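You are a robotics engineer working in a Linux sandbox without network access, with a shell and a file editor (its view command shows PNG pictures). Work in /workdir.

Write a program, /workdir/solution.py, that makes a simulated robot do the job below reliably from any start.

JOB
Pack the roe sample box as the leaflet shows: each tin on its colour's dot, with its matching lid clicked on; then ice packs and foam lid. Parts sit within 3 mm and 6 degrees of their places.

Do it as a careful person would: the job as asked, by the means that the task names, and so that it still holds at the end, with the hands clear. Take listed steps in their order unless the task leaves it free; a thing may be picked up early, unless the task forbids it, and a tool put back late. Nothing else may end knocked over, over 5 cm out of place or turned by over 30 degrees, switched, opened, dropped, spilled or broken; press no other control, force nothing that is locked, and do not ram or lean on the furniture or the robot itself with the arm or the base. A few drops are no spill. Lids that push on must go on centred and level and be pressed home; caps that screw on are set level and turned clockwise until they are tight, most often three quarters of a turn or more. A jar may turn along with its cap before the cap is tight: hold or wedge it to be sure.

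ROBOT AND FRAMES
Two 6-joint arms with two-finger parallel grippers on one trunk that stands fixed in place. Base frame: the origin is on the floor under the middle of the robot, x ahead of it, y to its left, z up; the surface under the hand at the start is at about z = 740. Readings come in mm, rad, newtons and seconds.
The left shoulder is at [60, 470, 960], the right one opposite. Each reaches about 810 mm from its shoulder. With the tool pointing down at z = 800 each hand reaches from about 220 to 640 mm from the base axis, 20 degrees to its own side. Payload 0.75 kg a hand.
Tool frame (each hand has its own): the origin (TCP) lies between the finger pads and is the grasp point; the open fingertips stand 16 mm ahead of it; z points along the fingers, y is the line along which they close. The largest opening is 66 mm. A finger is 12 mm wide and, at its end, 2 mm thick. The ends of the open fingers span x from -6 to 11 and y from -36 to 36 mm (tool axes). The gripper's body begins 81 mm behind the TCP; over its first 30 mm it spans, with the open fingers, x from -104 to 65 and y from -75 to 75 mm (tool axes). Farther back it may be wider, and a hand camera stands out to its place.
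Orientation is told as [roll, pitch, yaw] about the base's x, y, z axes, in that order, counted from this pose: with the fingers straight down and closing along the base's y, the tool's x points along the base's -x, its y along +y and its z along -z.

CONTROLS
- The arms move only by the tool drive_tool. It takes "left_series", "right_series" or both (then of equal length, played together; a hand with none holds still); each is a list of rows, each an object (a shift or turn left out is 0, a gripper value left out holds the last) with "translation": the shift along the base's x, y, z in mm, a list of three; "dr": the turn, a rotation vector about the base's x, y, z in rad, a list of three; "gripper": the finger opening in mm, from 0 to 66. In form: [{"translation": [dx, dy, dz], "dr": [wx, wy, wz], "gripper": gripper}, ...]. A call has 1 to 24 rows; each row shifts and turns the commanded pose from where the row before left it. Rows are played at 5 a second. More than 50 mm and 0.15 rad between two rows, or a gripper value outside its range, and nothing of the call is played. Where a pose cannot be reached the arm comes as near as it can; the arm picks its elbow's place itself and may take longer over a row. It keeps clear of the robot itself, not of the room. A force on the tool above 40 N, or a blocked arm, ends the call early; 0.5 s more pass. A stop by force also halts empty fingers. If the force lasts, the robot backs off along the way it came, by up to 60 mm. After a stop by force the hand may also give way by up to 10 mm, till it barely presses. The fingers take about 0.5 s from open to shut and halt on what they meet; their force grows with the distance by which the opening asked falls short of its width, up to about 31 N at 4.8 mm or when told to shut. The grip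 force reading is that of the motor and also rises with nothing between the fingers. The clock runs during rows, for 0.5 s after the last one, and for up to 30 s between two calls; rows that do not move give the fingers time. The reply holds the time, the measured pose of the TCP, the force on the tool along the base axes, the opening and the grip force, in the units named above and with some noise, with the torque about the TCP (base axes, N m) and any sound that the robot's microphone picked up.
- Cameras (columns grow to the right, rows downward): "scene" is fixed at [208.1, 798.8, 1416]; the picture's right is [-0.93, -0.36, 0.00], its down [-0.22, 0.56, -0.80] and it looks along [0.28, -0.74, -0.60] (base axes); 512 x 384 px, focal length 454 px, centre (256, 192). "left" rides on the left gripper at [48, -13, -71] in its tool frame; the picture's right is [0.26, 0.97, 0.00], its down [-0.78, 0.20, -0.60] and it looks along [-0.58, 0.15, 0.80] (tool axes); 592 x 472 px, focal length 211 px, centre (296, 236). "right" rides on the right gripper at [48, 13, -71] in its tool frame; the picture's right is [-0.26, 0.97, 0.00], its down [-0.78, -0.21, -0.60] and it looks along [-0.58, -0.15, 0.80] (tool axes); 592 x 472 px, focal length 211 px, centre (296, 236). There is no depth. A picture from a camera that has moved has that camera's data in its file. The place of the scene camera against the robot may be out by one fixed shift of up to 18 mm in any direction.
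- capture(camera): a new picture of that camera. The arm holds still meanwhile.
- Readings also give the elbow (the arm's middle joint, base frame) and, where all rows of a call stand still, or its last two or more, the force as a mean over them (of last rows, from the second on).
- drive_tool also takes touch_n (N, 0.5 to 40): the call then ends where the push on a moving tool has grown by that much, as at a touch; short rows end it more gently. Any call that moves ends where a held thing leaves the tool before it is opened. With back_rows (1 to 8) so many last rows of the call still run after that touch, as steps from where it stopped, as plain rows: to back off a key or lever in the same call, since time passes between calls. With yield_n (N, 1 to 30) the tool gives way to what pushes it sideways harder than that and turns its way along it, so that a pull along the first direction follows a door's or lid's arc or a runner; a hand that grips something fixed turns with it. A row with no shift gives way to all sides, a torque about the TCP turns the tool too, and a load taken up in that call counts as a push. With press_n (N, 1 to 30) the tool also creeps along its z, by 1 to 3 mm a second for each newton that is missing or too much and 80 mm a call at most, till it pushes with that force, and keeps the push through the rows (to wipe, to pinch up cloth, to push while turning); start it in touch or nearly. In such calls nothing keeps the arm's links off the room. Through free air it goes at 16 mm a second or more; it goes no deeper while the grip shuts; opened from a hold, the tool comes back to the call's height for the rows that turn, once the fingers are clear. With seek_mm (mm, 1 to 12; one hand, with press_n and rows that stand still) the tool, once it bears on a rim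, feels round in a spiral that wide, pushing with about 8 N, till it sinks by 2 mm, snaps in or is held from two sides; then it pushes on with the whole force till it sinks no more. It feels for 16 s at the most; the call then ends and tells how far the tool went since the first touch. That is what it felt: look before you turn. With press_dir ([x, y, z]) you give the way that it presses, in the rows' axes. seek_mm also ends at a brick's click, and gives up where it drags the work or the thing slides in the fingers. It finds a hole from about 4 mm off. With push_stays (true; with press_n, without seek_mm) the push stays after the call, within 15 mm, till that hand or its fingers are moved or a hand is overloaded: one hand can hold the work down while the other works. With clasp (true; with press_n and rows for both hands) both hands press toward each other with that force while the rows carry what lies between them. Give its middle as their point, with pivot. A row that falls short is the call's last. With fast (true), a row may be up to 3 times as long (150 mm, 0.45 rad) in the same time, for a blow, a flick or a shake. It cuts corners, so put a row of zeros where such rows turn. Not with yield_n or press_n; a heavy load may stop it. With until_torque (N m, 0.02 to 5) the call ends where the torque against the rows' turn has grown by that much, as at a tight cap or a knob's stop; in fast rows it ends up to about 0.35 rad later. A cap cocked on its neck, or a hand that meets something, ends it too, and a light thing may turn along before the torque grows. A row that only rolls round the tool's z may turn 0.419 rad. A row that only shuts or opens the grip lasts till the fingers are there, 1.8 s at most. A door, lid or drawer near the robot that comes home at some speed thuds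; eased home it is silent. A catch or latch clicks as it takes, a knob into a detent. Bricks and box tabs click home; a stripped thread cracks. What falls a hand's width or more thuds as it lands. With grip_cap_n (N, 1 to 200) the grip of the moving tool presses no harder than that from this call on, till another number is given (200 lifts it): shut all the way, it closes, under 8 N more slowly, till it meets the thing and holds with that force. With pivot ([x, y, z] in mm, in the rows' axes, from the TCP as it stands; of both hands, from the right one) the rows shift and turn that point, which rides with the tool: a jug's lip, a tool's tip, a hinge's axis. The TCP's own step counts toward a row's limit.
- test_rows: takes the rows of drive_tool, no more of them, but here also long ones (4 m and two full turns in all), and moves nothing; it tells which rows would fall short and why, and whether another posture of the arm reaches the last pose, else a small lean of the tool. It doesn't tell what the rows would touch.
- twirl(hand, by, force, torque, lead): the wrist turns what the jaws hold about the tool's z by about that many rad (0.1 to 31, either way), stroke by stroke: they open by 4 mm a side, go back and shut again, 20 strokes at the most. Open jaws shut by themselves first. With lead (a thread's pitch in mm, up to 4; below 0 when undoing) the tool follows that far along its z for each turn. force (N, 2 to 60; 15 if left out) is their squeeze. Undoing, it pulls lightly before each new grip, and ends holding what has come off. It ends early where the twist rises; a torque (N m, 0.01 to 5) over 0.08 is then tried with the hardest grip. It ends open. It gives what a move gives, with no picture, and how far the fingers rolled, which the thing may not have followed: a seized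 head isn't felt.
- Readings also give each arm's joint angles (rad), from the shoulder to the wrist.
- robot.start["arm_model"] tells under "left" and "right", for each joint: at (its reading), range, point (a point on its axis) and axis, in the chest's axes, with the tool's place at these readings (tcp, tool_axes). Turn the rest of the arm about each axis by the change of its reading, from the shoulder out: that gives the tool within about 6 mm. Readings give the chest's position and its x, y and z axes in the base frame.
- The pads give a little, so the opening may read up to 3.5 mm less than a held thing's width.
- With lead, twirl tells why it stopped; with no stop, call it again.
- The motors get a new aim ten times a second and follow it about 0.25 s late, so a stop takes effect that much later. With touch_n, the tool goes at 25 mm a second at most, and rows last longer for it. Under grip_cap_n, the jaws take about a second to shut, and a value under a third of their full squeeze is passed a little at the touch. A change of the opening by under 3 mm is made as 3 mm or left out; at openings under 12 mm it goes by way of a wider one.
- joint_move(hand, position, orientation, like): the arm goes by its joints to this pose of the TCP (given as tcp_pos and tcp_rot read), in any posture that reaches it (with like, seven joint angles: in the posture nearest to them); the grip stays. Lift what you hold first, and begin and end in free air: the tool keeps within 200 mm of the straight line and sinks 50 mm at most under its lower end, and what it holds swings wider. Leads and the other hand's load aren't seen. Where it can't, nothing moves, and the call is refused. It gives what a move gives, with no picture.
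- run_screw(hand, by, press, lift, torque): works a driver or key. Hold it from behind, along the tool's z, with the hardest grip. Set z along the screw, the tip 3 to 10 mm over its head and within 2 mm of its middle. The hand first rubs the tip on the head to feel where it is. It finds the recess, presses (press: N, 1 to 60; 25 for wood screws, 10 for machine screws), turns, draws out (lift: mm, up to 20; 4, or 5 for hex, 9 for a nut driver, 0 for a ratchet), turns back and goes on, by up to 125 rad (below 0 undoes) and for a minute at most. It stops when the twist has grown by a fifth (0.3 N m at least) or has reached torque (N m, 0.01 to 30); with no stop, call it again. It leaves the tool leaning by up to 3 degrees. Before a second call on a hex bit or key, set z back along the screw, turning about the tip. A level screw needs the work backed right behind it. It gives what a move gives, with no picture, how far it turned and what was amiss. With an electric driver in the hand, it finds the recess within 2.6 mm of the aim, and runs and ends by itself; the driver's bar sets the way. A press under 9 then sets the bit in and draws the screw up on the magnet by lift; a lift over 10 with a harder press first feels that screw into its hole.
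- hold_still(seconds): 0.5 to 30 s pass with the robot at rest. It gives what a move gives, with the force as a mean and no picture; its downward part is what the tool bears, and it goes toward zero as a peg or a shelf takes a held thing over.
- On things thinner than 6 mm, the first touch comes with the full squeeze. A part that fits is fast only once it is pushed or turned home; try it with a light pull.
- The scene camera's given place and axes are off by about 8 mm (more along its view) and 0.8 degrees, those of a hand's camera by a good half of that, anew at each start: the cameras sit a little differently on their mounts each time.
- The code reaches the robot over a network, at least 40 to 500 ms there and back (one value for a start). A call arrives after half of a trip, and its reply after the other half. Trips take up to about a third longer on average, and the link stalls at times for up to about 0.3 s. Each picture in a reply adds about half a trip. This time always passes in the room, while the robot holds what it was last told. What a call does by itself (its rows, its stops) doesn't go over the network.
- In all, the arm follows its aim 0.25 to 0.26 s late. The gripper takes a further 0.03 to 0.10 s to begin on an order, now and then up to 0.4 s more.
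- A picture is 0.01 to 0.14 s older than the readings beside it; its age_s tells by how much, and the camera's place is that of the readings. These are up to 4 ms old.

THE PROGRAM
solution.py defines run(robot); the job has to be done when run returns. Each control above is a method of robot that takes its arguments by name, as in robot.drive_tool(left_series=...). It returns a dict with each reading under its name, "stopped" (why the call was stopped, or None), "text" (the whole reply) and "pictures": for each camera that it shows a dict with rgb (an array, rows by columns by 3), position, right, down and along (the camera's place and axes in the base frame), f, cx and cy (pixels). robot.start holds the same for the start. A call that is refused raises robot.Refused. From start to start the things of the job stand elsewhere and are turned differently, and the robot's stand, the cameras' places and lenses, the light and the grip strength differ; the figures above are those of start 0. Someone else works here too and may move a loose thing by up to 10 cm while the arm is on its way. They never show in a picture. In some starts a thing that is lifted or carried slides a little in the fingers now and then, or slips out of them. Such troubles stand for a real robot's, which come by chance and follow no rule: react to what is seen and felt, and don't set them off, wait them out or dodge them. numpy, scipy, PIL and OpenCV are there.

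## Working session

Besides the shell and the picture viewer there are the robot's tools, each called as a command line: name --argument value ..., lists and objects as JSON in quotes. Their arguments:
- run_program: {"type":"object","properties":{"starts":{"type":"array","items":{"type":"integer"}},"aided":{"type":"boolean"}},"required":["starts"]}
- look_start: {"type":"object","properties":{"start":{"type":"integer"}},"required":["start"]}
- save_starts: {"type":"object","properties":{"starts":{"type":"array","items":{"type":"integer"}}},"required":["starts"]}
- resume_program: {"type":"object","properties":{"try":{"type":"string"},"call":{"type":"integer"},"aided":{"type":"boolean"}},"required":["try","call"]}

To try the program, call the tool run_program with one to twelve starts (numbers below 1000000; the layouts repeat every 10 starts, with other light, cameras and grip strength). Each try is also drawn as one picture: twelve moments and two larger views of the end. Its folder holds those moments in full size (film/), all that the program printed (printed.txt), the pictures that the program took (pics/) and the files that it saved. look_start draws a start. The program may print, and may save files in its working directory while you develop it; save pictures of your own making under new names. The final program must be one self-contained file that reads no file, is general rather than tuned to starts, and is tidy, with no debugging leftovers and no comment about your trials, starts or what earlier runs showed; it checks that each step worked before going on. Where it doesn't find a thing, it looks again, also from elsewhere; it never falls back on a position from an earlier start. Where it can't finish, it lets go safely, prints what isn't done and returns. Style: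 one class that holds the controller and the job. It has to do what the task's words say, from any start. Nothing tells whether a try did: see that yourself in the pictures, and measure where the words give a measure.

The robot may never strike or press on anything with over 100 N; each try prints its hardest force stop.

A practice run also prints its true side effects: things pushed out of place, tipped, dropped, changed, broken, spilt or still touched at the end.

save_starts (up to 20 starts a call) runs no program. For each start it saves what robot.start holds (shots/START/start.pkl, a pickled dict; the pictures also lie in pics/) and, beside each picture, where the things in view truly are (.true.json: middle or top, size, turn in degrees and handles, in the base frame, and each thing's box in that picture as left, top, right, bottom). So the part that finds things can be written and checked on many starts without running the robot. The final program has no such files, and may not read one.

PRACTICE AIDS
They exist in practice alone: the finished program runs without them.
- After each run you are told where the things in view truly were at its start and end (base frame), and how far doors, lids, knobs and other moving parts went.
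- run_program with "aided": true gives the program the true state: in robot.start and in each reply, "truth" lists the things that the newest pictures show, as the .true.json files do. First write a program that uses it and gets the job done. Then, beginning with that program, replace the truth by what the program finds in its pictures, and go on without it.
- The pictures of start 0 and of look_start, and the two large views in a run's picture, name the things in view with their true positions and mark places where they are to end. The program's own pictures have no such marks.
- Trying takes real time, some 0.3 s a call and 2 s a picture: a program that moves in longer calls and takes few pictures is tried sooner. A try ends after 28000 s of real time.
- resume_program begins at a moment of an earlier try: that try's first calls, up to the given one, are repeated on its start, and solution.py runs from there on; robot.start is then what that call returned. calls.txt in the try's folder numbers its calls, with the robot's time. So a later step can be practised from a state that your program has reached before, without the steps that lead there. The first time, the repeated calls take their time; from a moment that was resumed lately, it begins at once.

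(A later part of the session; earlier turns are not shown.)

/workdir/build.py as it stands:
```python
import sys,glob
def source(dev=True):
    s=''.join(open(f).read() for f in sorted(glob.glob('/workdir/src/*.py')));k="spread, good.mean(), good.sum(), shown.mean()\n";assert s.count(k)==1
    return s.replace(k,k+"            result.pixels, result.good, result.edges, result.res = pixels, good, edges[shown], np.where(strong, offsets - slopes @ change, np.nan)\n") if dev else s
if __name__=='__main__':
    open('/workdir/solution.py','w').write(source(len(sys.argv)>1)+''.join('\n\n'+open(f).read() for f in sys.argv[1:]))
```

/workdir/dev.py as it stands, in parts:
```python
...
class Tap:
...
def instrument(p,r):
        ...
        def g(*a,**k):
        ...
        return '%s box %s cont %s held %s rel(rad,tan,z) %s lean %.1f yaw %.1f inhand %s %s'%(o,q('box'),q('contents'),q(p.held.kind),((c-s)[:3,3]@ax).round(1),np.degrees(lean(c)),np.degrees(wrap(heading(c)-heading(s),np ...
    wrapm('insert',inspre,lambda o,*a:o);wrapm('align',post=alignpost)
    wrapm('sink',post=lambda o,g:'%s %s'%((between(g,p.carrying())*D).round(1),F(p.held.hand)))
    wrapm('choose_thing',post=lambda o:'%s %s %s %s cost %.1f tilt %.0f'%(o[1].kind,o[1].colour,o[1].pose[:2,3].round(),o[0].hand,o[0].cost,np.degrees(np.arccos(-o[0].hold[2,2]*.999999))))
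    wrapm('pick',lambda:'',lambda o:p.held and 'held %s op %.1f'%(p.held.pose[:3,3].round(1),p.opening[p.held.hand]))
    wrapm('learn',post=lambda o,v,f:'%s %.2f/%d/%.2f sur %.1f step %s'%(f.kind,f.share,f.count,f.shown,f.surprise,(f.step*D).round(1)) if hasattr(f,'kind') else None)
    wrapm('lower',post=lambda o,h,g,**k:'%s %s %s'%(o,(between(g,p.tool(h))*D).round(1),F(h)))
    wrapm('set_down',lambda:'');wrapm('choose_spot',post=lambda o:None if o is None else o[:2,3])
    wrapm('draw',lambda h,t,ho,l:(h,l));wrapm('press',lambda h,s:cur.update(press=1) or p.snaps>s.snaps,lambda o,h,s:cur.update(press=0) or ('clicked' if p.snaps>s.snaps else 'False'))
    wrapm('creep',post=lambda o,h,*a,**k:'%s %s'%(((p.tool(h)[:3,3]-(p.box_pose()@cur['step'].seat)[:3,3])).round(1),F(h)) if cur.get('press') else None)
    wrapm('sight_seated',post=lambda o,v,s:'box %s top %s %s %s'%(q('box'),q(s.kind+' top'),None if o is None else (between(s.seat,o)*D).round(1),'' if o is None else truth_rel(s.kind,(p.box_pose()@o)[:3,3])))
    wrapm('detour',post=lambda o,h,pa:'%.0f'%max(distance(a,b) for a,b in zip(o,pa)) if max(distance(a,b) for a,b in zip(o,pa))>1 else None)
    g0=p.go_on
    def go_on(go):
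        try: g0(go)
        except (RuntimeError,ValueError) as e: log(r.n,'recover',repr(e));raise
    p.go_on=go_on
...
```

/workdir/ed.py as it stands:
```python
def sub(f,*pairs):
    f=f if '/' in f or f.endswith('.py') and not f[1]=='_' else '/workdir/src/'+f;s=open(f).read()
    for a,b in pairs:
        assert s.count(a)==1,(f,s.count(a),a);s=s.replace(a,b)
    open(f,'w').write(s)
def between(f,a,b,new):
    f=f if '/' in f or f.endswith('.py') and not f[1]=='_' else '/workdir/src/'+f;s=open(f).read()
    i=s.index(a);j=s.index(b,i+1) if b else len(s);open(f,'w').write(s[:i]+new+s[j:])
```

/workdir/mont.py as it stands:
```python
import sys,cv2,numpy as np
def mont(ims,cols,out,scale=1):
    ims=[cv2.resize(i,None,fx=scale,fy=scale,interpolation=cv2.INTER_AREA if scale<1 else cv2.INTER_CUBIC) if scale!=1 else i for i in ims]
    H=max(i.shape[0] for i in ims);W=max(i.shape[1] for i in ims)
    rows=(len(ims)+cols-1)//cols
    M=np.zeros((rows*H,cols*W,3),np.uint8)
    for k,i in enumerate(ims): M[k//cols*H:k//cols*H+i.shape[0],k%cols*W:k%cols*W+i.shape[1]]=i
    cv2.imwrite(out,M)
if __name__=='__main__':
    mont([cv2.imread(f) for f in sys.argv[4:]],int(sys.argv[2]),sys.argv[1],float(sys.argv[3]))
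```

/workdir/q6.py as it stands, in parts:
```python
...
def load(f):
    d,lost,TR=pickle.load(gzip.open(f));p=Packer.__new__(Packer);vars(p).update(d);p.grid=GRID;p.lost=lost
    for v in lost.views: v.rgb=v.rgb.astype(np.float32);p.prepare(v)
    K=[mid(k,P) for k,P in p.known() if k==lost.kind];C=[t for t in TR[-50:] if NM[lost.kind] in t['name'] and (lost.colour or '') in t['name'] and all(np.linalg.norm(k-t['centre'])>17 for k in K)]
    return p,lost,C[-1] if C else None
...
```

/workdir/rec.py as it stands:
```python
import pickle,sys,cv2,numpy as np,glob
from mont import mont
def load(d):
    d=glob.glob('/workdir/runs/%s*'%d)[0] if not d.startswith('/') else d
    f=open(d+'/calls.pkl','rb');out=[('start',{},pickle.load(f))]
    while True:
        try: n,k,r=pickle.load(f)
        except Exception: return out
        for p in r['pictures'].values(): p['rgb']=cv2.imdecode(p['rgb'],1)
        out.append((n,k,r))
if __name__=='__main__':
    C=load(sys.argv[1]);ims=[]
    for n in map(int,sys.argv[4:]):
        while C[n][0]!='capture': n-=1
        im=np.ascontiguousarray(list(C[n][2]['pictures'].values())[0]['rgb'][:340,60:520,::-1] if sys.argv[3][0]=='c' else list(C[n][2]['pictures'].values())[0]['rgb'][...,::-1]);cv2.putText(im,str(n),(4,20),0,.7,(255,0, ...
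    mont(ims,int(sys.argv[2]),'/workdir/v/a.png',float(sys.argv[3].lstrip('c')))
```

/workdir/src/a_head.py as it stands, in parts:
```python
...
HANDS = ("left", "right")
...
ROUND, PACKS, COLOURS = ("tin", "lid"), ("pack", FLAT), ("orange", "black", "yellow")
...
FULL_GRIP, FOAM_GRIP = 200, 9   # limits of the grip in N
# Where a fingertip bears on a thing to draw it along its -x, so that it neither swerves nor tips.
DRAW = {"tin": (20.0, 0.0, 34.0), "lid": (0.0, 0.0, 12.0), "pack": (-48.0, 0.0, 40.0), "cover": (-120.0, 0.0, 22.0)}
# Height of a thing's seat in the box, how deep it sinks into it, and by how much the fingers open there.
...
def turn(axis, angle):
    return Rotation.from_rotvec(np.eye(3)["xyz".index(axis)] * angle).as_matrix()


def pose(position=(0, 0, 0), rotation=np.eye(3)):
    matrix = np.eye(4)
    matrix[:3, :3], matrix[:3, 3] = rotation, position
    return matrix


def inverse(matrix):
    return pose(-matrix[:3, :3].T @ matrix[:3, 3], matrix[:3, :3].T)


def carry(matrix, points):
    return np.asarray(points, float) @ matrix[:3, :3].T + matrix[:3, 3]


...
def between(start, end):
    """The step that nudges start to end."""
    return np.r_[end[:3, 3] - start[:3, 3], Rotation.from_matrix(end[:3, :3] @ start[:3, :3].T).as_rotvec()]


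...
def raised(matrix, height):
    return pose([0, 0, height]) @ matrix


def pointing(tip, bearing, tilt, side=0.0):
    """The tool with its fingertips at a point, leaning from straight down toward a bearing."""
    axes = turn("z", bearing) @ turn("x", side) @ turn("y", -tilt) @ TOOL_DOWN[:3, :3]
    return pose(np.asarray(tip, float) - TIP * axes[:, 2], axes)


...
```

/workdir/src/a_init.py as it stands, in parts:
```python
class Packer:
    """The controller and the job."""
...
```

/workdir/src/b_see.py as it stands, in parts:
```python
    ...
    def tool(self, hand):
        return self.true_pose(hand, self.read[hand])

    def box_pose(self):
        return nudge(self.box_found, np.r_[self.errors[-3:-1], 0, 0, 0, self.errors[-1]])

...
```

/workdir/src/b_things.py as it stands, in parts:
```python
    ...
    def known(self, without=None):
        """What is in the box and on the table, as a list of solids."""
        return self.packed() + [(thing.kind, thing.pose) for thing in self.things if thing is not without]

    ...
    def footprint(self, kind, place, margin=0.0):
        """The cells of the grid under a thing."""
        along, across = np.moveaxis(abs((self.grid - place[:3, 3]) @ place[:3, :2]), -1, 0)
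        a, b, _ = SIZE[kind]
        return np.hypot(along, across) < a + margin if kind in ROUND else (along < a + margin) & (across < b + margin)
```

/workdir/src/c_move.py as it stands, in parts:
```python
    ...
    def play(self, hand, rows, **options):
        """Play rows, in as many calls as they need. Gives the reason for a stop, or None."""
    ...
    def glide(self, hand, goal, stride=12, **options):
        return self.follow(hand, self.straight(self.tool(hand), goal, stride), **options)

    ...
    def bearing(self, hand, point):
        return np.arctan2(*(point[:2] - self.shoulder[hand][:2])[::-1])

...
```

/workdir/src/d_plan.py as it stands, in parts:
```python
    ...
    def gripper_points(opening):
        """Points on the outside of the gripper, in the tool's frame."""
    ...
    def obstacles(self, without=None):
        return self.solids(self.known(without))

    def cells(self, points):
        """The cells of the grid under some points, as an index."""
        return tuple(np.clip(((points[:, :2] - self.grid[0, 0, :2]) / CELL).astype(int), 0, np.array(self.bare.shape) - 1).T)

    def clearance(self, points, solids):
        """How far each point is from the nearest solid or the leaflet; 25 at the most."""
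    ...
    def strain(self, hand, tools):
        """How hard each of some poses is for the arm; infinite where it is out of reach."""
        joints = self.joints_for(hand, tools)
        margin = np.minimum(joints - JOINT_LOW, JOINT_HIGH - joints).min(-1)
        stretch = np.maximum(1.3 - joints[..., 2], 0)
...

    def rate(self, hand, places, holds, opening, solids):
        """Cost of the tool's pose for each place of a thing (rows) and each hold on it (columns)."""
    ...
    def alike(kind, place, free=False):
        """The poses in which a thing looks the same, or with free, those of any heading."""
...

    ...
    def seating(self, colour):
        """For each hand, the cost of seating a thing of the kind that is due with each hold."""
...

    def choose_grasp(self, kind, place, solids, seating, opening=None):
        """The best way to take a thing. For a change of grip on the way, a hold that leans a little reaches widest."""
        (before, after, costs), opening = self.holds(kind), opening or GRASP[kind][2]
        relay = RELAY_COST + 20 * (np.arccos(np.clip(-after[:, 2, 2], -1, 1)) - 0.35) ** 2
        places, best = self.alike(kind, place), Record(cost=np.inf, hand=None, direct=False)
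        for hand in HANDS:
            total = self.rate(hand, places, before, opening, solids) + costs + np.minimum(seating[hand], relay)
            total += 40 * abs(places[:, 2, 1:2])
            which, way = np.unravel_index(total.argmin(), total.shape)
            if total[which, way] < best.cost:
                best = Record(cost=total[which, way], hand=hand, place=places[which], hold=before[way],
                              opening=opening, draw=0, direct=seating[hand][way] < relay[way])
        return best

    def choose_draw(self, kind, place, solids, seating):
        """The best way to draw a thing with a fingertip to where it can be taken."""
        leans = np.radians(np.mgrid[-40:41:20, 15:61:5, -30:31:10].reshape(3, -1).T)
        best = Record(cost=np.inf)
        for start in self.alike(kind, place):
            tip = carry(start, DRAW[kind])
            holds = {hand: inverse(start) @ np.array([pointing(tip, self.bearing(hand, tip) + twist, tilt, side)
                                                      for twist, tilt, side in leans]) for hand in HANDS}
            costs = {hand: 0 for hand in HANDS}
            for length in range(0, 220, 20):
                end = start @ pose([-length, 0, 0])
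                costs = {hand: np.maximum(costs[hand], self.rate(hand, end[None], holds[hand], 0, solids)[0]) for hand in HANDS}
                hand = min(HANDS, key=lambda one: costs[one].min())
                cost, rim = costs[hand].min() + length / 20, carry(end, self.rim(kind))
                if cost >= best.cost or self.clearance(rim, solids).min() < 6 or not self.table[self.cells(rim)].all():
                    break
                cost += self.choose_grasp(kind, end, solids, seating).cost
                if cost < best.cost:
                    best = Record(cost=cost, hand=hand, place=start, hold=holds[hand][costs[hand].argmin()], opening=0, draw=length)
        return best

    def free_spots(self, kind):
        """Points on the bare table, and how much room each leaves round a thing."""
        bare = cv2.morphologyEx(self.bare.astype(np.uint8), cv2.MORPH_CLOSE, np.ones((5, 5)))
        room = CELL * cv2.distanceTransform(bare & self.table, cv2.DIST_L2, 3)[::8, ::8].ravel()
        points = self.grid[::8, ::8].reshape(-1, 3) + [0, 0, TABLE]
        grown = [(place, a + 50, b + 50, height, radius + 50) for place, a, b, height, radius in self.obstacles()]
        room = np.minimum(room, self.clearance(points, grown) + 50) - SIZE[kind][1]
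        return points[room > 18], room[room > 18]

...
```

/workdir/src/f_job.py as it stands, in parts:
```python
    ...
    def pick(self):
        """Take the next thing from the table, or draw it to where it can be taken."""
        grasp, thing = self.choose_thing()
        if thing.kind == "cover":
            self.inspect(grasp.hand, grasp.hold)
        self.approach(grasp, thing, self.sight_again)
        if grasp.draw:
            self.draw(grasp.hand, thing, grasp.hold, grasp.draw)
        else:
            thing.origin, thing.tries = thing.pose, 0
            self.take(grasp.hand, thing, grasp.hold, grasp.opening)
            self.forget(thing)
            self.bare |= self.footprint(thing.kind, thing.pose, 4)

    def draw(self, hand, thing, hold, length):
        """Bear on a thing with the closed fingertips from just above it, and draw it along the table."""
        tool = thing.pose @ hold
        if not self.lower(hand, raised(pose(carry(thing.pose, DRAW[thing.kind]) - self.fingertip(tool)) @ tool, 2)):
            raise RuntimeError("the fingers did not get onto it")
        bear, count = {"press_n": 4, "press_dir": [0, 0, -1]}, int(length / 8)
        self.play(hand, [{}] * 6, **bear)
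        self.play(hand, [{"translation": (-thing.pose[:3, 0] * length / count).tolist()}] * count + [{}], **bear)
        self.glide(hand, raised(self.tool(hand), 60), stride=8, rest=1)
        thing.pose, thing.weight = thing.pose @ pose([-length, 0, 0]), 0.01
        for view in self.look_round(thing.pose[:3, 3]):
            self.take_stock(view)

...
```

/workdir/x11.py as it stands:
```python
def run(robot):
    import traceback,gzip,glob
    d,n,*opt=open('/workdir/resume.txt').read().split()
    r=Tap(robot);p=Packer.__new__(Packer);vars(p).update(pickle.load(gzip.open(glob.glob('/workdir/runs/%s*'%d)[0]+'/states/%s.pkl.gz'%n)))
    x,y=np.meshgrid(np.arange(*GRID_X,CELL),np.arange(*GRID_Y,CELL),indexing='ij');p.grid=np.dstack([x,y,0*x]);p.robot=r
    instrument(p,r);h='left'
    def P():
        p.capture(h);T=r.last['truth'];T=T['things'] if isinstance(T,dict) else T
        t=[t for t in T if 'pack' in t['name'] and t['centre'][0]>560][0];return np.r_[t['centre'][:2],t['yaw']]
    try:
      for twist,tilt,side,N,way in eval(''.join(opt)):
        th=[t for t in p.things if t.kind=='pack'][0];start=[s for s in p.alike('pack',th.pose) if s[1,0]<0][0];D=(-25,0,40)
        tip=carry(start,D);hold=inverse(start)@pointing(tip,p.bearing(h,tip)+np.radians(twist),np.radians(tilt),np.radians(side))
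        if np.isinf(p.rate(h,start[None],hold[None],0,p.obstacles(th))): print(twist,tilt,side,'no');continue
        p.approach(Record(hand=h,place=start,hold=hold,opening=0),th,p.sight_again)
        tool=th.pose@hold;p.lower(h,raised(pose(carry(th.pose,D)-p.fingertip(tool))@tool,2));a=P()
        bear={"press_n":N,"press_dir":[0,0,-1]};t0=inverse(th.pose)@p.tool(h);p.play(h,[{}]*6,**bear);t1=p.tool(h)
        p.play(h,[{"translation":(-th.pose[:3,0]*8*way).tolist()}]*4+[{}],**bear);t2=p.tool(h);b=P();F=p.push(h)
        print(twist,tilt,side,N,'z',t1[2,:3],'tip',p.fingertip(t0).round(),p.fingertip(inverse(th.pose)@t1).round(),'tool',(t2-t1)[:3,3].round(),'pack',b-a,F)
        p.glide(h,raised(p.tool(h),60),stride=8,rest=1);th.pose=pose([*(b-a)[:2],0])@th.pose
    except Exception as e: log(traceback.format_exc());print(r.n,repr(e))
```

```bash
cd /workdir; export OMP_NUM_THREADS=1; cat > ls.py <<'E'
from q6 import *
def state(d,n):
    p=Packer.__new__(Packer);vars(p).update(pickle.load(gzip.open(glob.glob('/workdir/runs/%s*'%d)[0]+'/states/%s.pkl.gz'%n)));p.grid=GRID;return p
def plan(p,name='v/a.png',extra=()):
    im=np.zeros(p.bare.shape+(3,),np.uint8);im[p.table]=(60,60,0);im[p.bare]=(110,110,20);im[p.leaflet>0]=np.c_[0*p.leaflet[p.leaflet>0],0*p.leaflet[p.leaflet>0],80+p.leaflet[p.leaflet>0]*.6]
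    im[p.footprint('box',p.box_pose())]=200
    for k,P in p.known()+list(extra): im[p.footprint(k,P)]=(0,200,255)
    cv2.imwrite(name,cv2.resize(im[::-1,::-1],None,fx=1.6,fy=1.6))
E
cat > /tmp/t.py <<'E'
from ls import *
p=state('032_start103',653);h='left'
th=[t for t in p.things if t.kind=='pack'][0];start=[s for s in p.alike('pack',th.pose) if s[1,0]<0][0]
for D in (-48,-25):
 tip=carry(start,(D,0,40));print(tip)
 for tw,ti,si in [(0,25,0),(0,35,0),(0,45,0),(0,55,0),(-20,45,20),(-40,25,30),(-40,25,-30),(20,35,-10),(-20,35,-10),(-20,35,10)]:
    T=pointing(tip,p.bearing(h,tip)+np.radians(tw),np.radians(ti),np.radians(si));G=carry(T,p.gripper_points(0));g=p.clearance(G,p.obstacles(th))
    print(tw,ti,si,p.strain(h,T).round(1),p.strain(h,raised(T,85)).round(1),g.min().round(),G[g.argmin()].round(),p.gripper_points(0)[g.argmin()].round())
plan(p)
E
PYTHONPATH=/workdir:$PYTHONPATH python3 /tmp/t.py; cat /tmp/st.out
```

```text
[602.83 154.31 780.  ]
0 25 0 0.3 0.4 -2.0 [579. 153. 799.] [ 10. -13. -10.]
0 35 0 0.3 0.2 -4.0 [576. 155. 795.] [ 10. -13. -10.]
0 45 0 inf 1.0 -6.0 [574. 156. 791.] [ 10. -13. -10.]
0 55 0 inf inf -6.0 [573. 157. 787.] [ 10. -13. -10.]
-20 45 20 inf inf -4.0 [577. 157. 793.] [  0. -13. -10.]
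-40 25 30 0.7 0.3 -3.0 [578. 157. 794.] [  0. -13. -10.]
-40 25 -30 inf inf 16.0 [596. 168. 796.] [  9. -10.  -2.]
20 35 -10 0.5 0.2 -4.0 [577. 159. 794.] [ 14.  -3. -10.]
-20 35 -10 0.5 0.4 3.0 [580. 166. 797.] [ 10. -13. -10.]
-20 35 10 0.5 0.2 -0.0 [576. 162. 793.] [ 10. -13. -10.]
[604.65 131.38 780.  ]
0 25 0 0.5 0.7 0.0 [581. 131. 799.] [ 10. -13. -10.]
0 35 0 0.3 0.2 -2.0 [578. 133. 795.] [ 10. -13. -10.]
0 45 0 inf 0.6 -6.0 [571. 157. 795.] [ 19.   4. -24.]
0 55 0 inf inf -6.0 [575. 135. 787.] [ 10. -13. -10.]
-20 45 20 inf inf -4.0 [547. 151. 798.] [ 17. -25. -40.]
-40 25 30 0.5 0.3 -2.0 [566. 149. 797.] [ 13. -18. -24.]
-40 25 -30 inf inf 16.0 [597. 150. 803.] [ 10. -13. -10.]
20 35 -10 0.4 0.2 -2.0 [579. 137. 794.] [ 14.  -3. -10.]
-20 35 -10 0.6 0.6 1.0 [581. 161. 802.] [ 19.  -4. -24.]
-20 35 10 0.4 0.2 -2.0 [578. 140. 793.] [ 10. -13. -10.]
032_start102 [744, 753, 765, 783, 784, 798, 800, 801, 811, 815, 823, 903, 982, 1061]
Not packed: orange tin lid, orange tin lid, black tin lid, yellow tin lid, ice pack, ice pack, foam lid (it fell where it can't be taken)
032_start104 [399, 410, 427, 428, 440, 456, 465, 476, 492, 501, 514, 516, 517, 526]
Not packed: black tin, black tin, orange tin lid, orange tin lid, black tin lid, black tin lid, yellow tin lid, yellow tin lid, ice pack, ice pack, foam lid (it fell where it can't be taken)
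032_start101 [336, 337, 367, 392, 397, 418, 423, 444, 449, 472, 477, 497, 522, 527]
Not packed: orange tin, black tin, black tin, yellow tin, orange tin lid, orange tin lid, black tin lid, black tin lid, yellow tin lid, yellow tin lid, ice pack, ice pack, foam lid (it was not where it had been seen)
032_start105 [439, 443, 455, 471, 487, 503, 512, 533, 546, 556, 566, 576, 594, 605]
```

```bash
cd /workdir; sed -i 's/hold=hold,opening=0)/hold=hold,opening=0,cost=0)/; s/b-a,F)/b-a,F,"gap",p.clearance(carry(t2,p.gripper_points(0)),p.obstacles(th)).min().round())/' x11.py; python3 build.py dev.py x11.py; echo "032_start103 628 [(0,35,0,4,1),(0,35,0,4,-1),(-20,45,-20,4,1),(-20,45,-20,4,-1),(0,40,0,4,1),(0,40,0,8,-1),(-20,35,-10,4,1),(-20,35,-10,4,-1),(-40,25,30,4,1),(-40,25,30,4,-1),(-40,25,-30,4,1),(-40,25,-30,4,-1),(20,35,-10,4,1),(20,35,10,4,-1),(0,30,0,4,1),(0,30,0,4,1),(0,25,0,4,1),(-20,45,-20,4,1),(0,20,0,4,1),(-20,45,-20,4,1),(0,40,0,4,1),(-20,45,-20,4,1)]" > resume.txt
```

```text
(no output)
```

resume_program --try "032_start103" --call 628 --aided true

```text
start 103: the program ran to its end; ended at 924 s after 41 calls; force stops 0; side effects: none; picture: runs/036_start103/film.png
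truly, at the start (base frame, mm): orange roe tin middle [567.0, 361.0, 757.0], turned -89.0 degrees; orange roe tin middle [643.0, 422.0, 757.0], turned -177.0 degrees; black roe tin middle [495.0, 331.0, 757.0], turned 146.0 degrees; black roe tin middle [731.0, 272.0, 757.0], turned -8.0 degrees; yellow roe tin middle [564.0, 471.0, 757.0], turned 108.0 degrees; yellow roe tin middle [301.0, 168.0, 757.0], turned -118.0 degrees; small ice pack middle [275.0, -104.0, 760.0], turned 105.0 degrees; small ice pack middle [623.0, 6.0, 760.0], turned -85.0 degrees; foam box lid middle [459.0, -408.0, 762.0], turned -131.0 degrees; orange tin lid middle [310.0, 293.0, 746.0], turned 178.0 degrees; orange tin lid middle [329.0, 63.0, 746.0], turned 107.0 degrees; black tin lid middle [350.0, 421.0, 746.0], turned -12.0 degrees; black tin lid middle [400.0, 239.0, 746.0], turned -98.0 degrees; yellow tin lid middle [488.0, 207.0, 746.0], turned 84.0 degrees; yellow tin lid middle [403.0, 339.0, 746.0], turned -21.0 degrees; foam sample box middle [495.0, 0.0, 771.0], turned -90.0 degrees
truly, at the end (base frame, mm): orange roe tin middle [528.0, 68.0, 771.0], turned 138.0 degrees; black roe tin middle [459.0, -2.0, 771.0], turned -35.0 degrees; black roe tin middle [529.0, -2.0, 771.0], turned -39.0 degrees; yellow roe tin middle [459.0, -72.0, 771.0], turned 105.0 degrees; yellow roe tin middle [529.0, -71.0, 771.0], turned -161.0 degrees; small ice pack middle [493.0, -124.0, 774.0], turned 0.0 degrees; small ice pack middle [609.0, 58.0, 760.0], turned -86.0 degrees; foam box lid middle [459.0, -408.0, 762.0], turned -131.0 degrees; orange tin lid middle [528.0, 68.0, 784.0], turned -122.0 degrees; black tin lid middle [529.0, -2.0, 784.0], turned -131.0 degrees;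 black tin lid middle [459.0, -2.0, 784.0], turned -85.0 degrees; yellow tin lid middle [528.0, -71.0, 785.0], turned 129.0 degrees; yellow tin lid middle [459.0, -72.0, 784.0], turned 40.0 degrees; foam sample box middle [494.0, -2.0, 771.0], turned -90.0 degrees; leaflet middle [766.0, -68.0, 873.0], turned -94.0 degrees
0 35 0 4 z [-0.58 -0.   -0.81] tip [-24.   0.  42.] [-22.   3.  41.] tool [-7. 17. -0.] pack [-5. 16. -1.] 7.5 gap 3.0
0 35 0 no
-20 45 -20 no
-20 45 -20 no
0 40 0 no
0 40 0 no
-20 35 -10 4 z [-0.58 -0.16 -0.8 ] tip [-25.   1.  44.] [-23.   3.  41.] tool [-9. 15. -1.] pack [-7. 12. -1.] 8.4 gap 4.0
41 RuntimeError('something is in the way')
```

```bash
cd /workdir; export OMP_NUM_THREADS=1; cat > /tmp/t.py <<'E'
from ls import *
h='left'
for n in (628,653):
  p=state('032_start103',n);th=[t for t in p.things if t.kind=='pack'][0];t0=time.time()
  g=p.choose_draw('pack',th.pose,p.obstacles(th),p.seating(None));print(n,p.box_pose()[:2,3],th.pose[:2,3],g.cost,g.draw,time.time()-t0,(g.place@g.hold)[:3,:3].round(2).tolist())
  for L in range(0,g.draw+1,20):
    T=g.place@pose([-L,0,0])@g.hold;G=carry(T,p.gripper_points(0));c=p.clearance(G,p.obstacles(th));print(' ',L,p.strain(h,T).round(1),c.min().round(),G[c.argmin()].round(),p.gripper_points(0)[c.argmin()].round(),end=';')
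  print()
plan(p)
E
PYTHONPATH=/workdir:$PYTHONPATH python3 /tmp/t.py
```

```text
628 [487.67  -0.48] [618.06   7.05] 18.600750811383914 180 2.038313865661621 [[-0.45, 0.84, 0.31], [0.69, 0.55, -0.48], [-0.57, 0.0, -0.82]]
  0 2.0 3.0 [580.  73. 805.] [ 13. -18. -24.];  20 1.2 3.0 [578.  93. 805.] [ 13. -18. -24.];  40 0.8 3.0 [577. 113. 805.] [ 13. -18. -24.];  60 0.6 3.0 [575. 133. 805.] [ 13. -18. -24.];  80 0.5 3.0 [583. 164. 802.] [ 19.  -4. -24.];  100 0.5 5.0 [582. 167. 795.] [ 10. -13. -10.];  120 0.5 14.0 [589. 173. 807.] [-10. -13. -10.];  140 0.5 25.0 [604. 191. 783.] [-5. -0. 16.];  160 0.6 25.0 [602. 211. 783.] [-5. -0. 16.];  180 0.6 25.0 [600. 231. 783.] [-5. -0. 16.];
653 [487.67  -0.49] [606.64 106.46] 11.295891816062689 80 1.635875940322876 [[-0.74, 0.67, 0.12], [0.38, 0.55, -0.74], [-0.56, -0.5, -0.66]]
  0 0.9 8.0 [588. 166. 792.] [  9. -10.  -2.];  20 0.8 20.0 [596. 175. 779.] [ 5. -2. 16.];  40 0.7 25.0 [603. 192. 783.] [-5. -0. 16.];  60 0.7 25.0 [602. 212. 783.] [-5. -0. 16.];  80 0.7 25.0 [600. 232. 783.] [-5. -0. 16.];
```

```bash
cd /workdir; export OMP_NUM_THREADS=1; cat > /tmp/e.py <<'E'
from ed import *
between('d_plan.py','    def choose_draw(','    def free_spots(','''    def choose_draw(self, kind, place, solids, seating):
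        """The best way to draw a thing with a fingertip to where it can be taken. A finger that leans far holds badly."""
        leans = np.radians(np.mgrid[-40:41:20, 15:61:5, -30:31:10].reshape(3, -1).T)
        best = Record(cost=np.inf)
        for start, veer in product(self.alike(kind, place), (0,) if kind in ROUND else (0, -0.12, 0.12, -0.3, 0.3)):
            tip, way = carry(start, DRAW[kind]), -start[:3, :3] @ turn("z", veer)[:, 0]
            holds = {hand: inverse(start) @ np.array([pointing(tip, self.bearing(hand, tip) + twist, tilt, side)
                                                      for twist, tilt, side in leans]) for hand in HANDS}
            costs = {hand: 0 for hand in HANDS}
            for length in range(0, 240, 20):
                end = pose(way * length) @ start
                for hand in HANDS:
                    slant = 40 * np.maximum(0.8 + holds[hand][:, 2, 2], 0)
                    costs[hand] = np.maximum(costs[hand], 2 * self.rate(hand, end[None], holds[hand], 0, solids)[0] + slant)
                hand = min(HANDS, key=lambda one: costs[one].min())
                cost, rim = costs[hand].min() + length / 40, carry(end, self.rim(kind))
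                if cost >= best.cost or self.clearance(rim, solids).min() < 6 or not self.table[self.cells(rim)].all():
                    break
                cost += self.choose_grasp(kind, end, solids, seating).cost
                if cost < best.cost:
                    best = Record(cost=cost, hand=hand, place=start, hold=holds[hand][costs[hand].argmin()], opening=0,
                                  draw=way * length)
        return best

''')
sub('d_plan.py',("opening=opening, draw=0, direct","opening=opening, draw=None, direct"))
sub('f_job.py',("        if grasp.draw:\n","        if grasp.draw is not None:\n"),
 ("def draw(self, hand, thing, hold, length):","def draw(self, hand, thing, hold, shift):"),
 ('''        bear, count = {"press_n": 4, "press_dir": [0, 0, -1]}, int(length / 8)
''','''        bear = {"press_n": 5, "press_dir": [0, 0, -1]}
'''),
 ('''        self.play(hand, [{"translation": (-thing.pose[:3, 0] * length / count).tolist()}] * count + [{}], **bear)
''','''        self.glide(hand, pose(shift) @ self.tool(hand), stride=8, rest=1, **bear)
'''),("thing.pose @ pose([-length, 0, 0]), 0.01","pose(shift) @ thing.pose, 0.01"))
sub('a_head.py',('"pack": (-48.0, 0.0, 40.0)','"pack": (-38.0, 0.0, 40.0)'),("to draw it along its -x, so","to draw it toward its -x, so"))
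E
PYTHONPATH=/workdir:$PYTHONPATH python3 /tmp/e.py; cat > /tmp/t.py <<'E'
from ls import *
h='left'
for n in (628,653):
  p=state('032_start103',n);th=[t for t in p.things if t.kind=='pack'][0];t0=time.time()
  g=p.choose_draw('pack',th.pose,p.obstacles(th),p.seating(None));print(n,p.box_pose()[:2,3],th.pose[:2,3],g.cost,g.draw,time.time()-t0,(g.place@g.hold)[:3,:3].round(2).tolist())
  for L in np.linspace(0,1,8):
    T=pose(g.draw*L)@g.place@g.hold;G=carry(T,p.gripper_points(0));c=p.clearance(G,p.obstacles(th));print(' ',p.strain(h,T).round(1),c.min().round(),end=';')
  E=pose(g.draw)@g.place;gg=p.choose_grasp('pack',E,p.obstacles(th),p.seating(None));print(gg.cost,(gg.place@gg.hold)[2,:3])
  if n==628: plan(p,extra=[('pack',E)])
E
PYTHONPATH=/workdir:$PYTHONPATH python3 /tmp/t.py
```

```text
628 [487.67  -0.48] [618.06   7.05] 19.042663057378686 [  7.17 219.88   0.  ] 6.427154064178467 [[-0.71, 0.6, 0.37], [0.42, 0.78, -0.46], [-0.56, -0.17, -0.81]]
  1.8 4.0;  0.9 5.0;  0.5 6.0;  0.4 6.0;  0.3 19.0;  0.4 25.0;  0.4 25.0;  0.5 25.0;6.118038966623343 [-0.42  0.   -0.91]
653 [487.67  -0.49] [606.64 106.46] 11.623176164961698 [-7.95 99.68  0.  ] 6.638967275619507 [[-0.97, 0.16, 0.16], [0.06, 0.85, -0.52], [-0.22, -0.5, -0.84]]
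  0.7 5.0;  0.5 7.0;  0.4 14.0;  0.3 25.0;  0.3 25.0;  0.3 25.0;  0.3 25.0;  0.3 25.0;4.735591242734543 [-0.34  0.   -0.94]
```

```bash
cd /workdir; sed -i "s/wrapm('draw',lambda h,t,ho,l:(h,l))/wrapm('draw',lambda h,t,ho,l:(h,l,(t.pose@ho)[2,:3]))/" dev.py; python3 - <<'E'
s=open('/workdir/x11.py').read()
s=s.replace("    try:\n      for","    try:\n      p.pick();print(P())\n      for").replace("t['centre'][0]>560","t['centre'][0]>540")
open('/workdir/x11.py','w').write(s)
E
python3 build.py dev.py x11.py; echo "032_start103 628 [(0,35,0,5,1),(0,35,0,5,-1),(-20,40,30,5,1),(-20,40,30,5,-1),(20,40,30,5,1),(20,40,30,5,-1),(20,40,-30,5,1),(20,40,-30,5,-1),(-20,40,-30,5,1),(-20,40,-30,5,-1),(-40,15,30,5,1),(-40,15,30,5,-1),(0,15,0,5,1),(0,15,0,5,-1),(0,45,0,5,1),(0,45,0,5,-1),(-40,15,-30,5,1),(40,15,30,5,-1),(40,15,-30,5,-1),(0,25,10,5,1),(0,25,10,10,-1)]" > resume.txt
```

```text
(no output)
```

resume_program --try "032_start103" --call 628 --aided true

```text
start 103: the program ran to its end; ended at 960 s after 55 calls; force stops 0; side effects: none; picture: runs/037_start103/film.png
truly, at the start (base frame, mm): orange roe tin middle [567.0, 361.0, 757.0], turned -89.0 degrees; orange roe tin middle [643.0, 422.0, 757.0], turned -177.0 degrees; black roe tin middle [495.0, 331.0, 757.0], turned 146.0 degrees; black roe tin middle [731.0, 272.0, 757.0], turned -8.0 degrees; yellow roe tin middle [564.0, 471.0, 757.0], turned 108.0 degrees; yellow roe tin middle [301.0, 168.0, 757.0], turned -118.0 degrees; small ice pack middle [275.0, -104.0, 760.0], turned 105.0 degrees; small ice pack middle [623.0, 6.0, 760.0], turned -85.0 degrees; foam box lid middle [459.0, -408.0, 762.0], turned -131.0 degrees; orange tin lid middle [310.0, 293.0, 746.0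], turned 178.0 degrees; orange tin lid middle [329.0, 63.0, 746.0], turned 107.0 degrees; black tin lid middle [350.0, 421.0, 746.0], turned -12.0 degrees; black tin lid middle [400.0, 239.0, 746.0], turned -98.0 degrees; yellow tin lid middle [488.0, 207.0, 746.0], turned 84.0 degrees; yellow tin lid middle [403.0, 339.0, 746.0], turned -21.0 degrees; foam sample box middle [495.0, 0.0, 771.0], turned -90.0 degrees
truly, at the end (base frame, mm): orange roe tin middle [459.0, 69.0, 771.0], turned -106.0 degrees; orange roe tin middle [528.0, 68.0, 771.0], turned 138.0 degrees; black roe tin middle [529.0, -2.0, 771.0], turned -39.0 degrees; yellow roe tin middle [459.0, -72.0, 771.0], turned 105.0 degrees; yellow roe tin middle [529.0, -71.0, 771.0], turned -161.0 degrees; small ice pack middle [493.0, -124.0, 774.0], turned 0.0 degrees; small ice pack middle [625.0, 253.0, 760.0], turned -83.0 degrees; foam box lid middle [459.0, -408.0, 762.0], turned -131.0 degrees; orange tin lid middle [528.0, 68.0, 784.0], turned -122.0 degrees; orange tin lid middle [459.0, 69.0, 784.0], turned 121.0 degrees; black tin lid middle [529.0, -2.0, 784.0], turned -131.0 degrees; black tin lid middle [459.0, -2.0, 784.0], turned -85.0 degrees; yellow tin lid middle [528.0, -71.0, 785.0], turned 129.0 degrees; yellow tin lid middle [459.0, -72.0, 784.0], turned 40.0 degrees; foam sample box middle [494.0, -2.0, 771.0], turned -90.0 degrees; leaflet middle [766.0, -68.0, 873.0], turned -94.0 degrees
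[630. 222. -84.]
0 35 0 5 z [-0.59  0.   -0.81] tip [-24.  -0.  42.] [-24.   3.  41.] tool [-4. 18. -1.] pack [-1. 17.  0.] 8.8 gap 25.0
55 RuntimeError('it was not where it had been seen')
```

```bash
cd /workdir; sed -i 's/stride=8,rest=1);th.pose=pose/stride=8,rest=1);b=P();th.pose=pose/' x11.py; python3 build.py dev.py x11.py
```

```text
(no output)
```

resume_program --try "032_start103" --call 628 --aided true

```text
start 103: the program ran to its end; ended at 1133 s after 214 calls; force stops 0; side effects: none; picture: runs/038_start103/film.png
truly, at the start (base frame, mm): orange roe tin middle [567.0, 361.0, 757.0], turned -89.0 degrees; orange roe tin middle [643.0, 422.0, 757.0], turned -177.0 degrees; black roe tin middle [495.0, 331.0, 757.0], turned 146.0 degrees; black roe tin middle [731.0, 272.0, 757.0], turned -8.0 degrees; yellow roe tin middle [564.0, 471.0, 757.0], turned 108.0 degrees; yellow roe tin middle [301.0, 168.0, 757.0], turned -118.0 degrees; small ice pack middle [275.0, -104.0, 760.0], turned 105.0 degrees; small ice pack middle [623.0, 6.0, 760.0], turned -85.0 degrees; foam box lid middle [459.0, -408.0, 762.0], turned -131.0 degrees; orange tin lid middle [310.0, 293.0, 746.0], turned 178.0 degrees; orange tin lid middle [329.0, 63.0, 746.0], turned 107.0 degrees; black tin lid middle [350.0, 421.0, 746.0], turned -12.0 degrees; black tin lid middle [400.0, 239.0, 746.0], turned -98.0 degrees; yellow tin lid middle [488.0, 207.0, 746.0], turned 84.0 degrees; yellow tin lid middle [403.0, 339.0, 746.0], turned -21.0 degrees; foam sample box middle [495.0, 0.0, 771.0], turned -90.0 degrees
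truly, at the end (base frame, mm): orange roe tin middle [528.0, 68.0, 771.0], turned 138.0 degrees; yellow roe tin middle [459.0, -72.0, 771.0], turned 105.0 degrees; yellow roe tin middle [529.0, -71.0, 771.0], turned -161.0 degrees; small ice pack middle [493.0, -124.0, 774.0], turned 0.0 degrees; small ice pack middle [606.0, 208.0, 750.0], turned -68.0 degrees; foam box lid middle [459.0, -408.0, 762.0], turned -131.0 degrees; orange tin lid middle [528.0, 68.0, 784.0], turned -122.0 degrees; black tin lid middle [529.0, -2.0, 784.0], turned -131.0 degrees; black tin lid middle [459.0, -2.0, 784.0], turned -85.0 degrees; yellow tin lid middle [528.0, -71.0, 785.0], turned 129.0 degrees; yellow tin lid middle [459.0, -72.0, 784.0], turned 40.0 degrees; foam sample box middle [494.0, -2.0, 771.0], turned -90.0 degrees; leaflet middle [766.0, -68.0, 873.0], turned -94.0 degrees; marker pen middle [850.0, 500.0, 749.0], turned -102.0 degrees
[630. 219. -84.]
0 35 0 5 z [-0.58  0.   -0.81] tip [-24.  -1.  42.] [-24.   4.  42.] tool [-1. 15. -1.] pack [ 4. 15.  0.] 8.6 gap 25.0
0 35 0 5 z [-0.58 -0.   -0.81] tip [-25.  -1.  42.] [-25.   5.  42.] tool [  7. -25.  -1.] pack [  1. -23.  -1.] 7.7 gap 25.0
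-20 40 30 no
-20 40 30 no
20 40 30 no
20 40 30 no
20 40 -30 no
20 40 -30 no
-20 40 -30 5 z [-0.57 -0.5  -0.65] tip [-25.   0.  43.] [-23.   2.  42.] tool [-1. 25. -0.] pack [0. 0. 0.] 7.7 gap 25.0
-20 40 -30 5 z [-0.57 -0.5  -0.65] tip [-25.   1.  43.] [-22.   3.  42.] tool [  2. -32.  -0.] pack [0. 0. 0.] 10.3 gap 25.0
-40 15 30 5 z [-0.22  0.51 -0.83] tip [-23.  -1.  43.] [-22.   3.  42.] tool [-2. 14. -1.] pack [ 1. 13.  0.] 9.0 gap 25.0
-40 15 30 5 z [-0.22  0.51 -0.83] tip [-24.  -1.  43.] [-23.   3.  42.] tool [  7. -25.  -0.] pack [ 10. -26.   0.] 8.3 gap 25.0
0 15 0 5 z [-0.26 -0.   -0.96] tip [-25.   1.  42.] [-26.   6.  41.] tool [-5. 15. -1.] pack [ 1. 16.  0.] 7.8 gap 25.0
0 15 0 5 z [-0.27  0.   -0.96] tip [-25.  -1.  42.] [-24.   4.  41.] tool [  8. -25.  -0.] pack [ 11. -26.  -1.] 8.2 gap 25.0
0 45 0 no
0 45 0 no
-40 15 -30 no
40 15 30 no
40 15 -30 5 z [-0.23 -0.51 -0.83] tip [-26.  -0.  42.] [-25.   5.  43.] tool [  1. -30. -10.] pack [-12. -19.   3.] 4.6 gap 25.0
0 25 10 5 z [-0.43  0.17 -0.88] tip [-24.  -1.  42.] [-23.   1.  41.] tool [-6. 15. -0.] pack [-4. 13. -1.] 9.4 gap 25.0
0 25 10 10 z [-0.44  0.18 -0.88] tip [-24.  -0.  43.] [-23.   7.  42.] tool [ -1. -31. -20.] pack [-27. -27.  12.] 3.5 gap 16.0
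```

```bash
cd /workdir; export OMP_NUM_THREADS=1; cat > /tmp/e.py <<'E'
from ed import *
sub('d_plan.py',("slant = 40 * np","slant = 80 * np"))
sub('f_job.py',('{"press_n": 5, "press_dir"','{"press_n": 4, "press_dir"'))
E
PYTHONPATH=/workdir:$PYTHONPATH python3 /tmp/e.py; awk '$1>=784 && $1<=905' runs/032_start102/log.txt | cut -c1-150; python3 rec.py 032_start102 4 0.5 805 807 809 811 813 815 819 823
```

```text
784   sight_seated box 0.91/40 top 1.00/82 [ 0.6  0.6 -0.3 -0.4 -0.3 -0.2] est-true [ 1.3 -0.6 -0.3]
784 pick 
784   choose_thing pack None [ 402. -166.] left cost 10.9 tilt 30
784 approach left hold 30 op 44 cost 10.9
789   learn pack 0.87/97/1.00 sur 0.6 step [-0.1  0.7 -0.6  0.1 -0.   0.1]
791   learn pack 0.90/101/1.00 sur 0.5 step [ 0.  -0.  -0.2  0.1 -0.1  0. ]
794   learn pack 0.89/100/1.00 sur 0.7 step [-0.  -0.1 -0.5  0.1 -0.1 -0.1]
797   lower True [-1.3  2.2 -4.9  0.  -0.1 -0. ] F[-3.  6.  4.] op43.7  
798   pick held [-23.1  -0.   59.5] op 19.2
798 set_down 
798   choose_spot [650. 300.]
800 INJECT pack None lift/row 8
800 set_down RAISED RuntimeError('it slipped out of the fingers')
800 recover RuntimeError('it slipped out of the fingers')
800 lose ('pack', array([508., -61., 827.]))
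801 look_round [508.35 -60.86 826.69]
811 spot_lost ('pack', None, 4)
811   spot_lost pack merit 22 at [ 537. -162.  801.] inbox [113. -10.  61.] lean 19 true ([546.0, -174.0, 774.0], 0)
811 recover RuntimeError('it was not found where it fell')
811 look_round [508.35 -60.86 826.69]
815 spot_lost ('pack', None, 6)
815   spot_lost pack merit 15 at [ 558. -169.  805.] inbox [120.  11.  65.] lean 44 true ([546.0, -174.0, 774.0], 0)
815 recover RuntimeError('it was not found where it fell')
815 look_round [508.35 -60.86 826.69]
823 spot_lost ('pack', None, 10)
823   spot_lost pack merit 20 at [ 528. -171.  795.] inbox [122. -18.  55.] lean 28 true ([546.0, -174.0, 774.0], 0)
823 recover RuntimeError('it was not found where it fell')
823 pick 
823 survey (1.0,)
888   choose_thing pack None [ 348. -172.] left cost 10.0 tilt 25
888 approach left hold 25 op 44 cost 10.0
893 look_round [ 348.27 -171.76  740.  ]
903 approach RAISED RuntimeError('it was not where it had been seen')
903 pick RAISED RuntimeError('it was not where it had been seen')
903 recover RuntimeError('it was not where it had been seen')
903 pick 
903 survey (1.0,)
```

View /workdir/v/a.png

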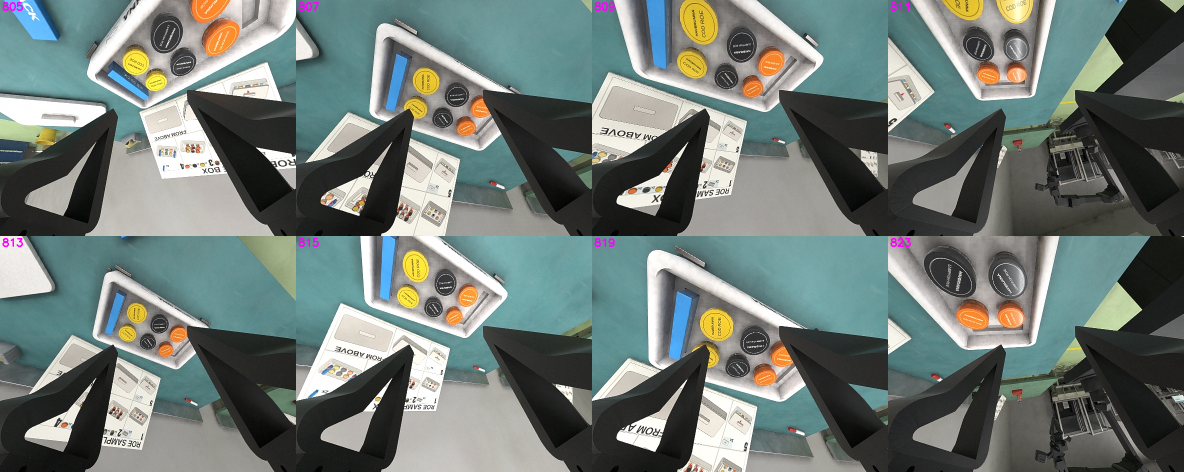

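```bash
cd /workdir; awk '$1>=433' runs/032_start105/log.txt | grep -E "recover|spot_lost.*merit|choose_thing|lose|turn_over $|draw|choose_spot" | grep -v RAISED | cut -c1-150; python3 - <<'E'
import cv2,glob
from mont import mont
import rec,numpy as np
ims=[]
for d,n in(('032_start100',602),('032_start100',600),('032_start101',347),('032_start101',345),('032_start106',786),('032_start106',788),('032_start107',180),('032_start107',186)):
    C=rec.load(d)
    while C[n][0]!='capture': n-=1
    im=np.ascontiguousarray(list(C[n][2]['pictures'].values())[0]['rgb'][:330,70:520,::-1]);cv2.putText(im,d[-3:]+':%d'%n,(4,20),0,.7,(255,0,255),2);ims.append(im)
mont(ims,4,'v/a.png',.8)
E
```

```text
433 turn_over 
438 lose ('tin', array([ 738., -433.,  766.]))
443   spot_lost tin merit 158 at [ 707. -424.  752.] inbox [278. 170.  12.] lean 0 true ([742.0, -426.0, 757.0], 0)
443   choose_thing tin yellow [ 706. -424.] right cost 3.1 tilt 25
471 recover RuntimeError('it did not go in')
487 recover RuntimeError('it did not go in')
503 recover RuntimeError('it did not go in')
503   choose_spot [ 610. -400.]
512   choose_thing tin yellow [ 584. -347.] right cost 2.1 tilt 10
533 recover RuntimeError('the fingers did not get round it')
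533   choose_thing tin yellow [ 591. -354.] right cost 2.0 tilt 10
546 recover RuntimeError('the fingers did not get round it')
546   choose_thing tin yellow [ 593. -349.] right cost 2.1 tilt 10
556 recover RuntimeError('the fingers did not get round it')
556   choose_thing tin yellow [ 603. -351.] right cost 2.2 tilt 15
566 recover RuntimeError('the fingers did not get round it')
566   choose_thing tin yellow [ 607. -348.] right cost 2.3 tilt 15
576 recover RuntimeError('the fingers did not get round it')
576   choose_thing tin yellow [ 607. -348.] right cost 2.3 tilt 15
594 recover RuntimeError('the grip missed')
594   choose_thing tin yellow [ 609. -347.] right cost 2.4 tilt 15
605 recover RuntimeError('it was not where it had been seen')
605   choose_thing tin yellow [ 647. -367.] right cost 2.4 tilt 20
615   choose_spot [ 590. -400.]
```

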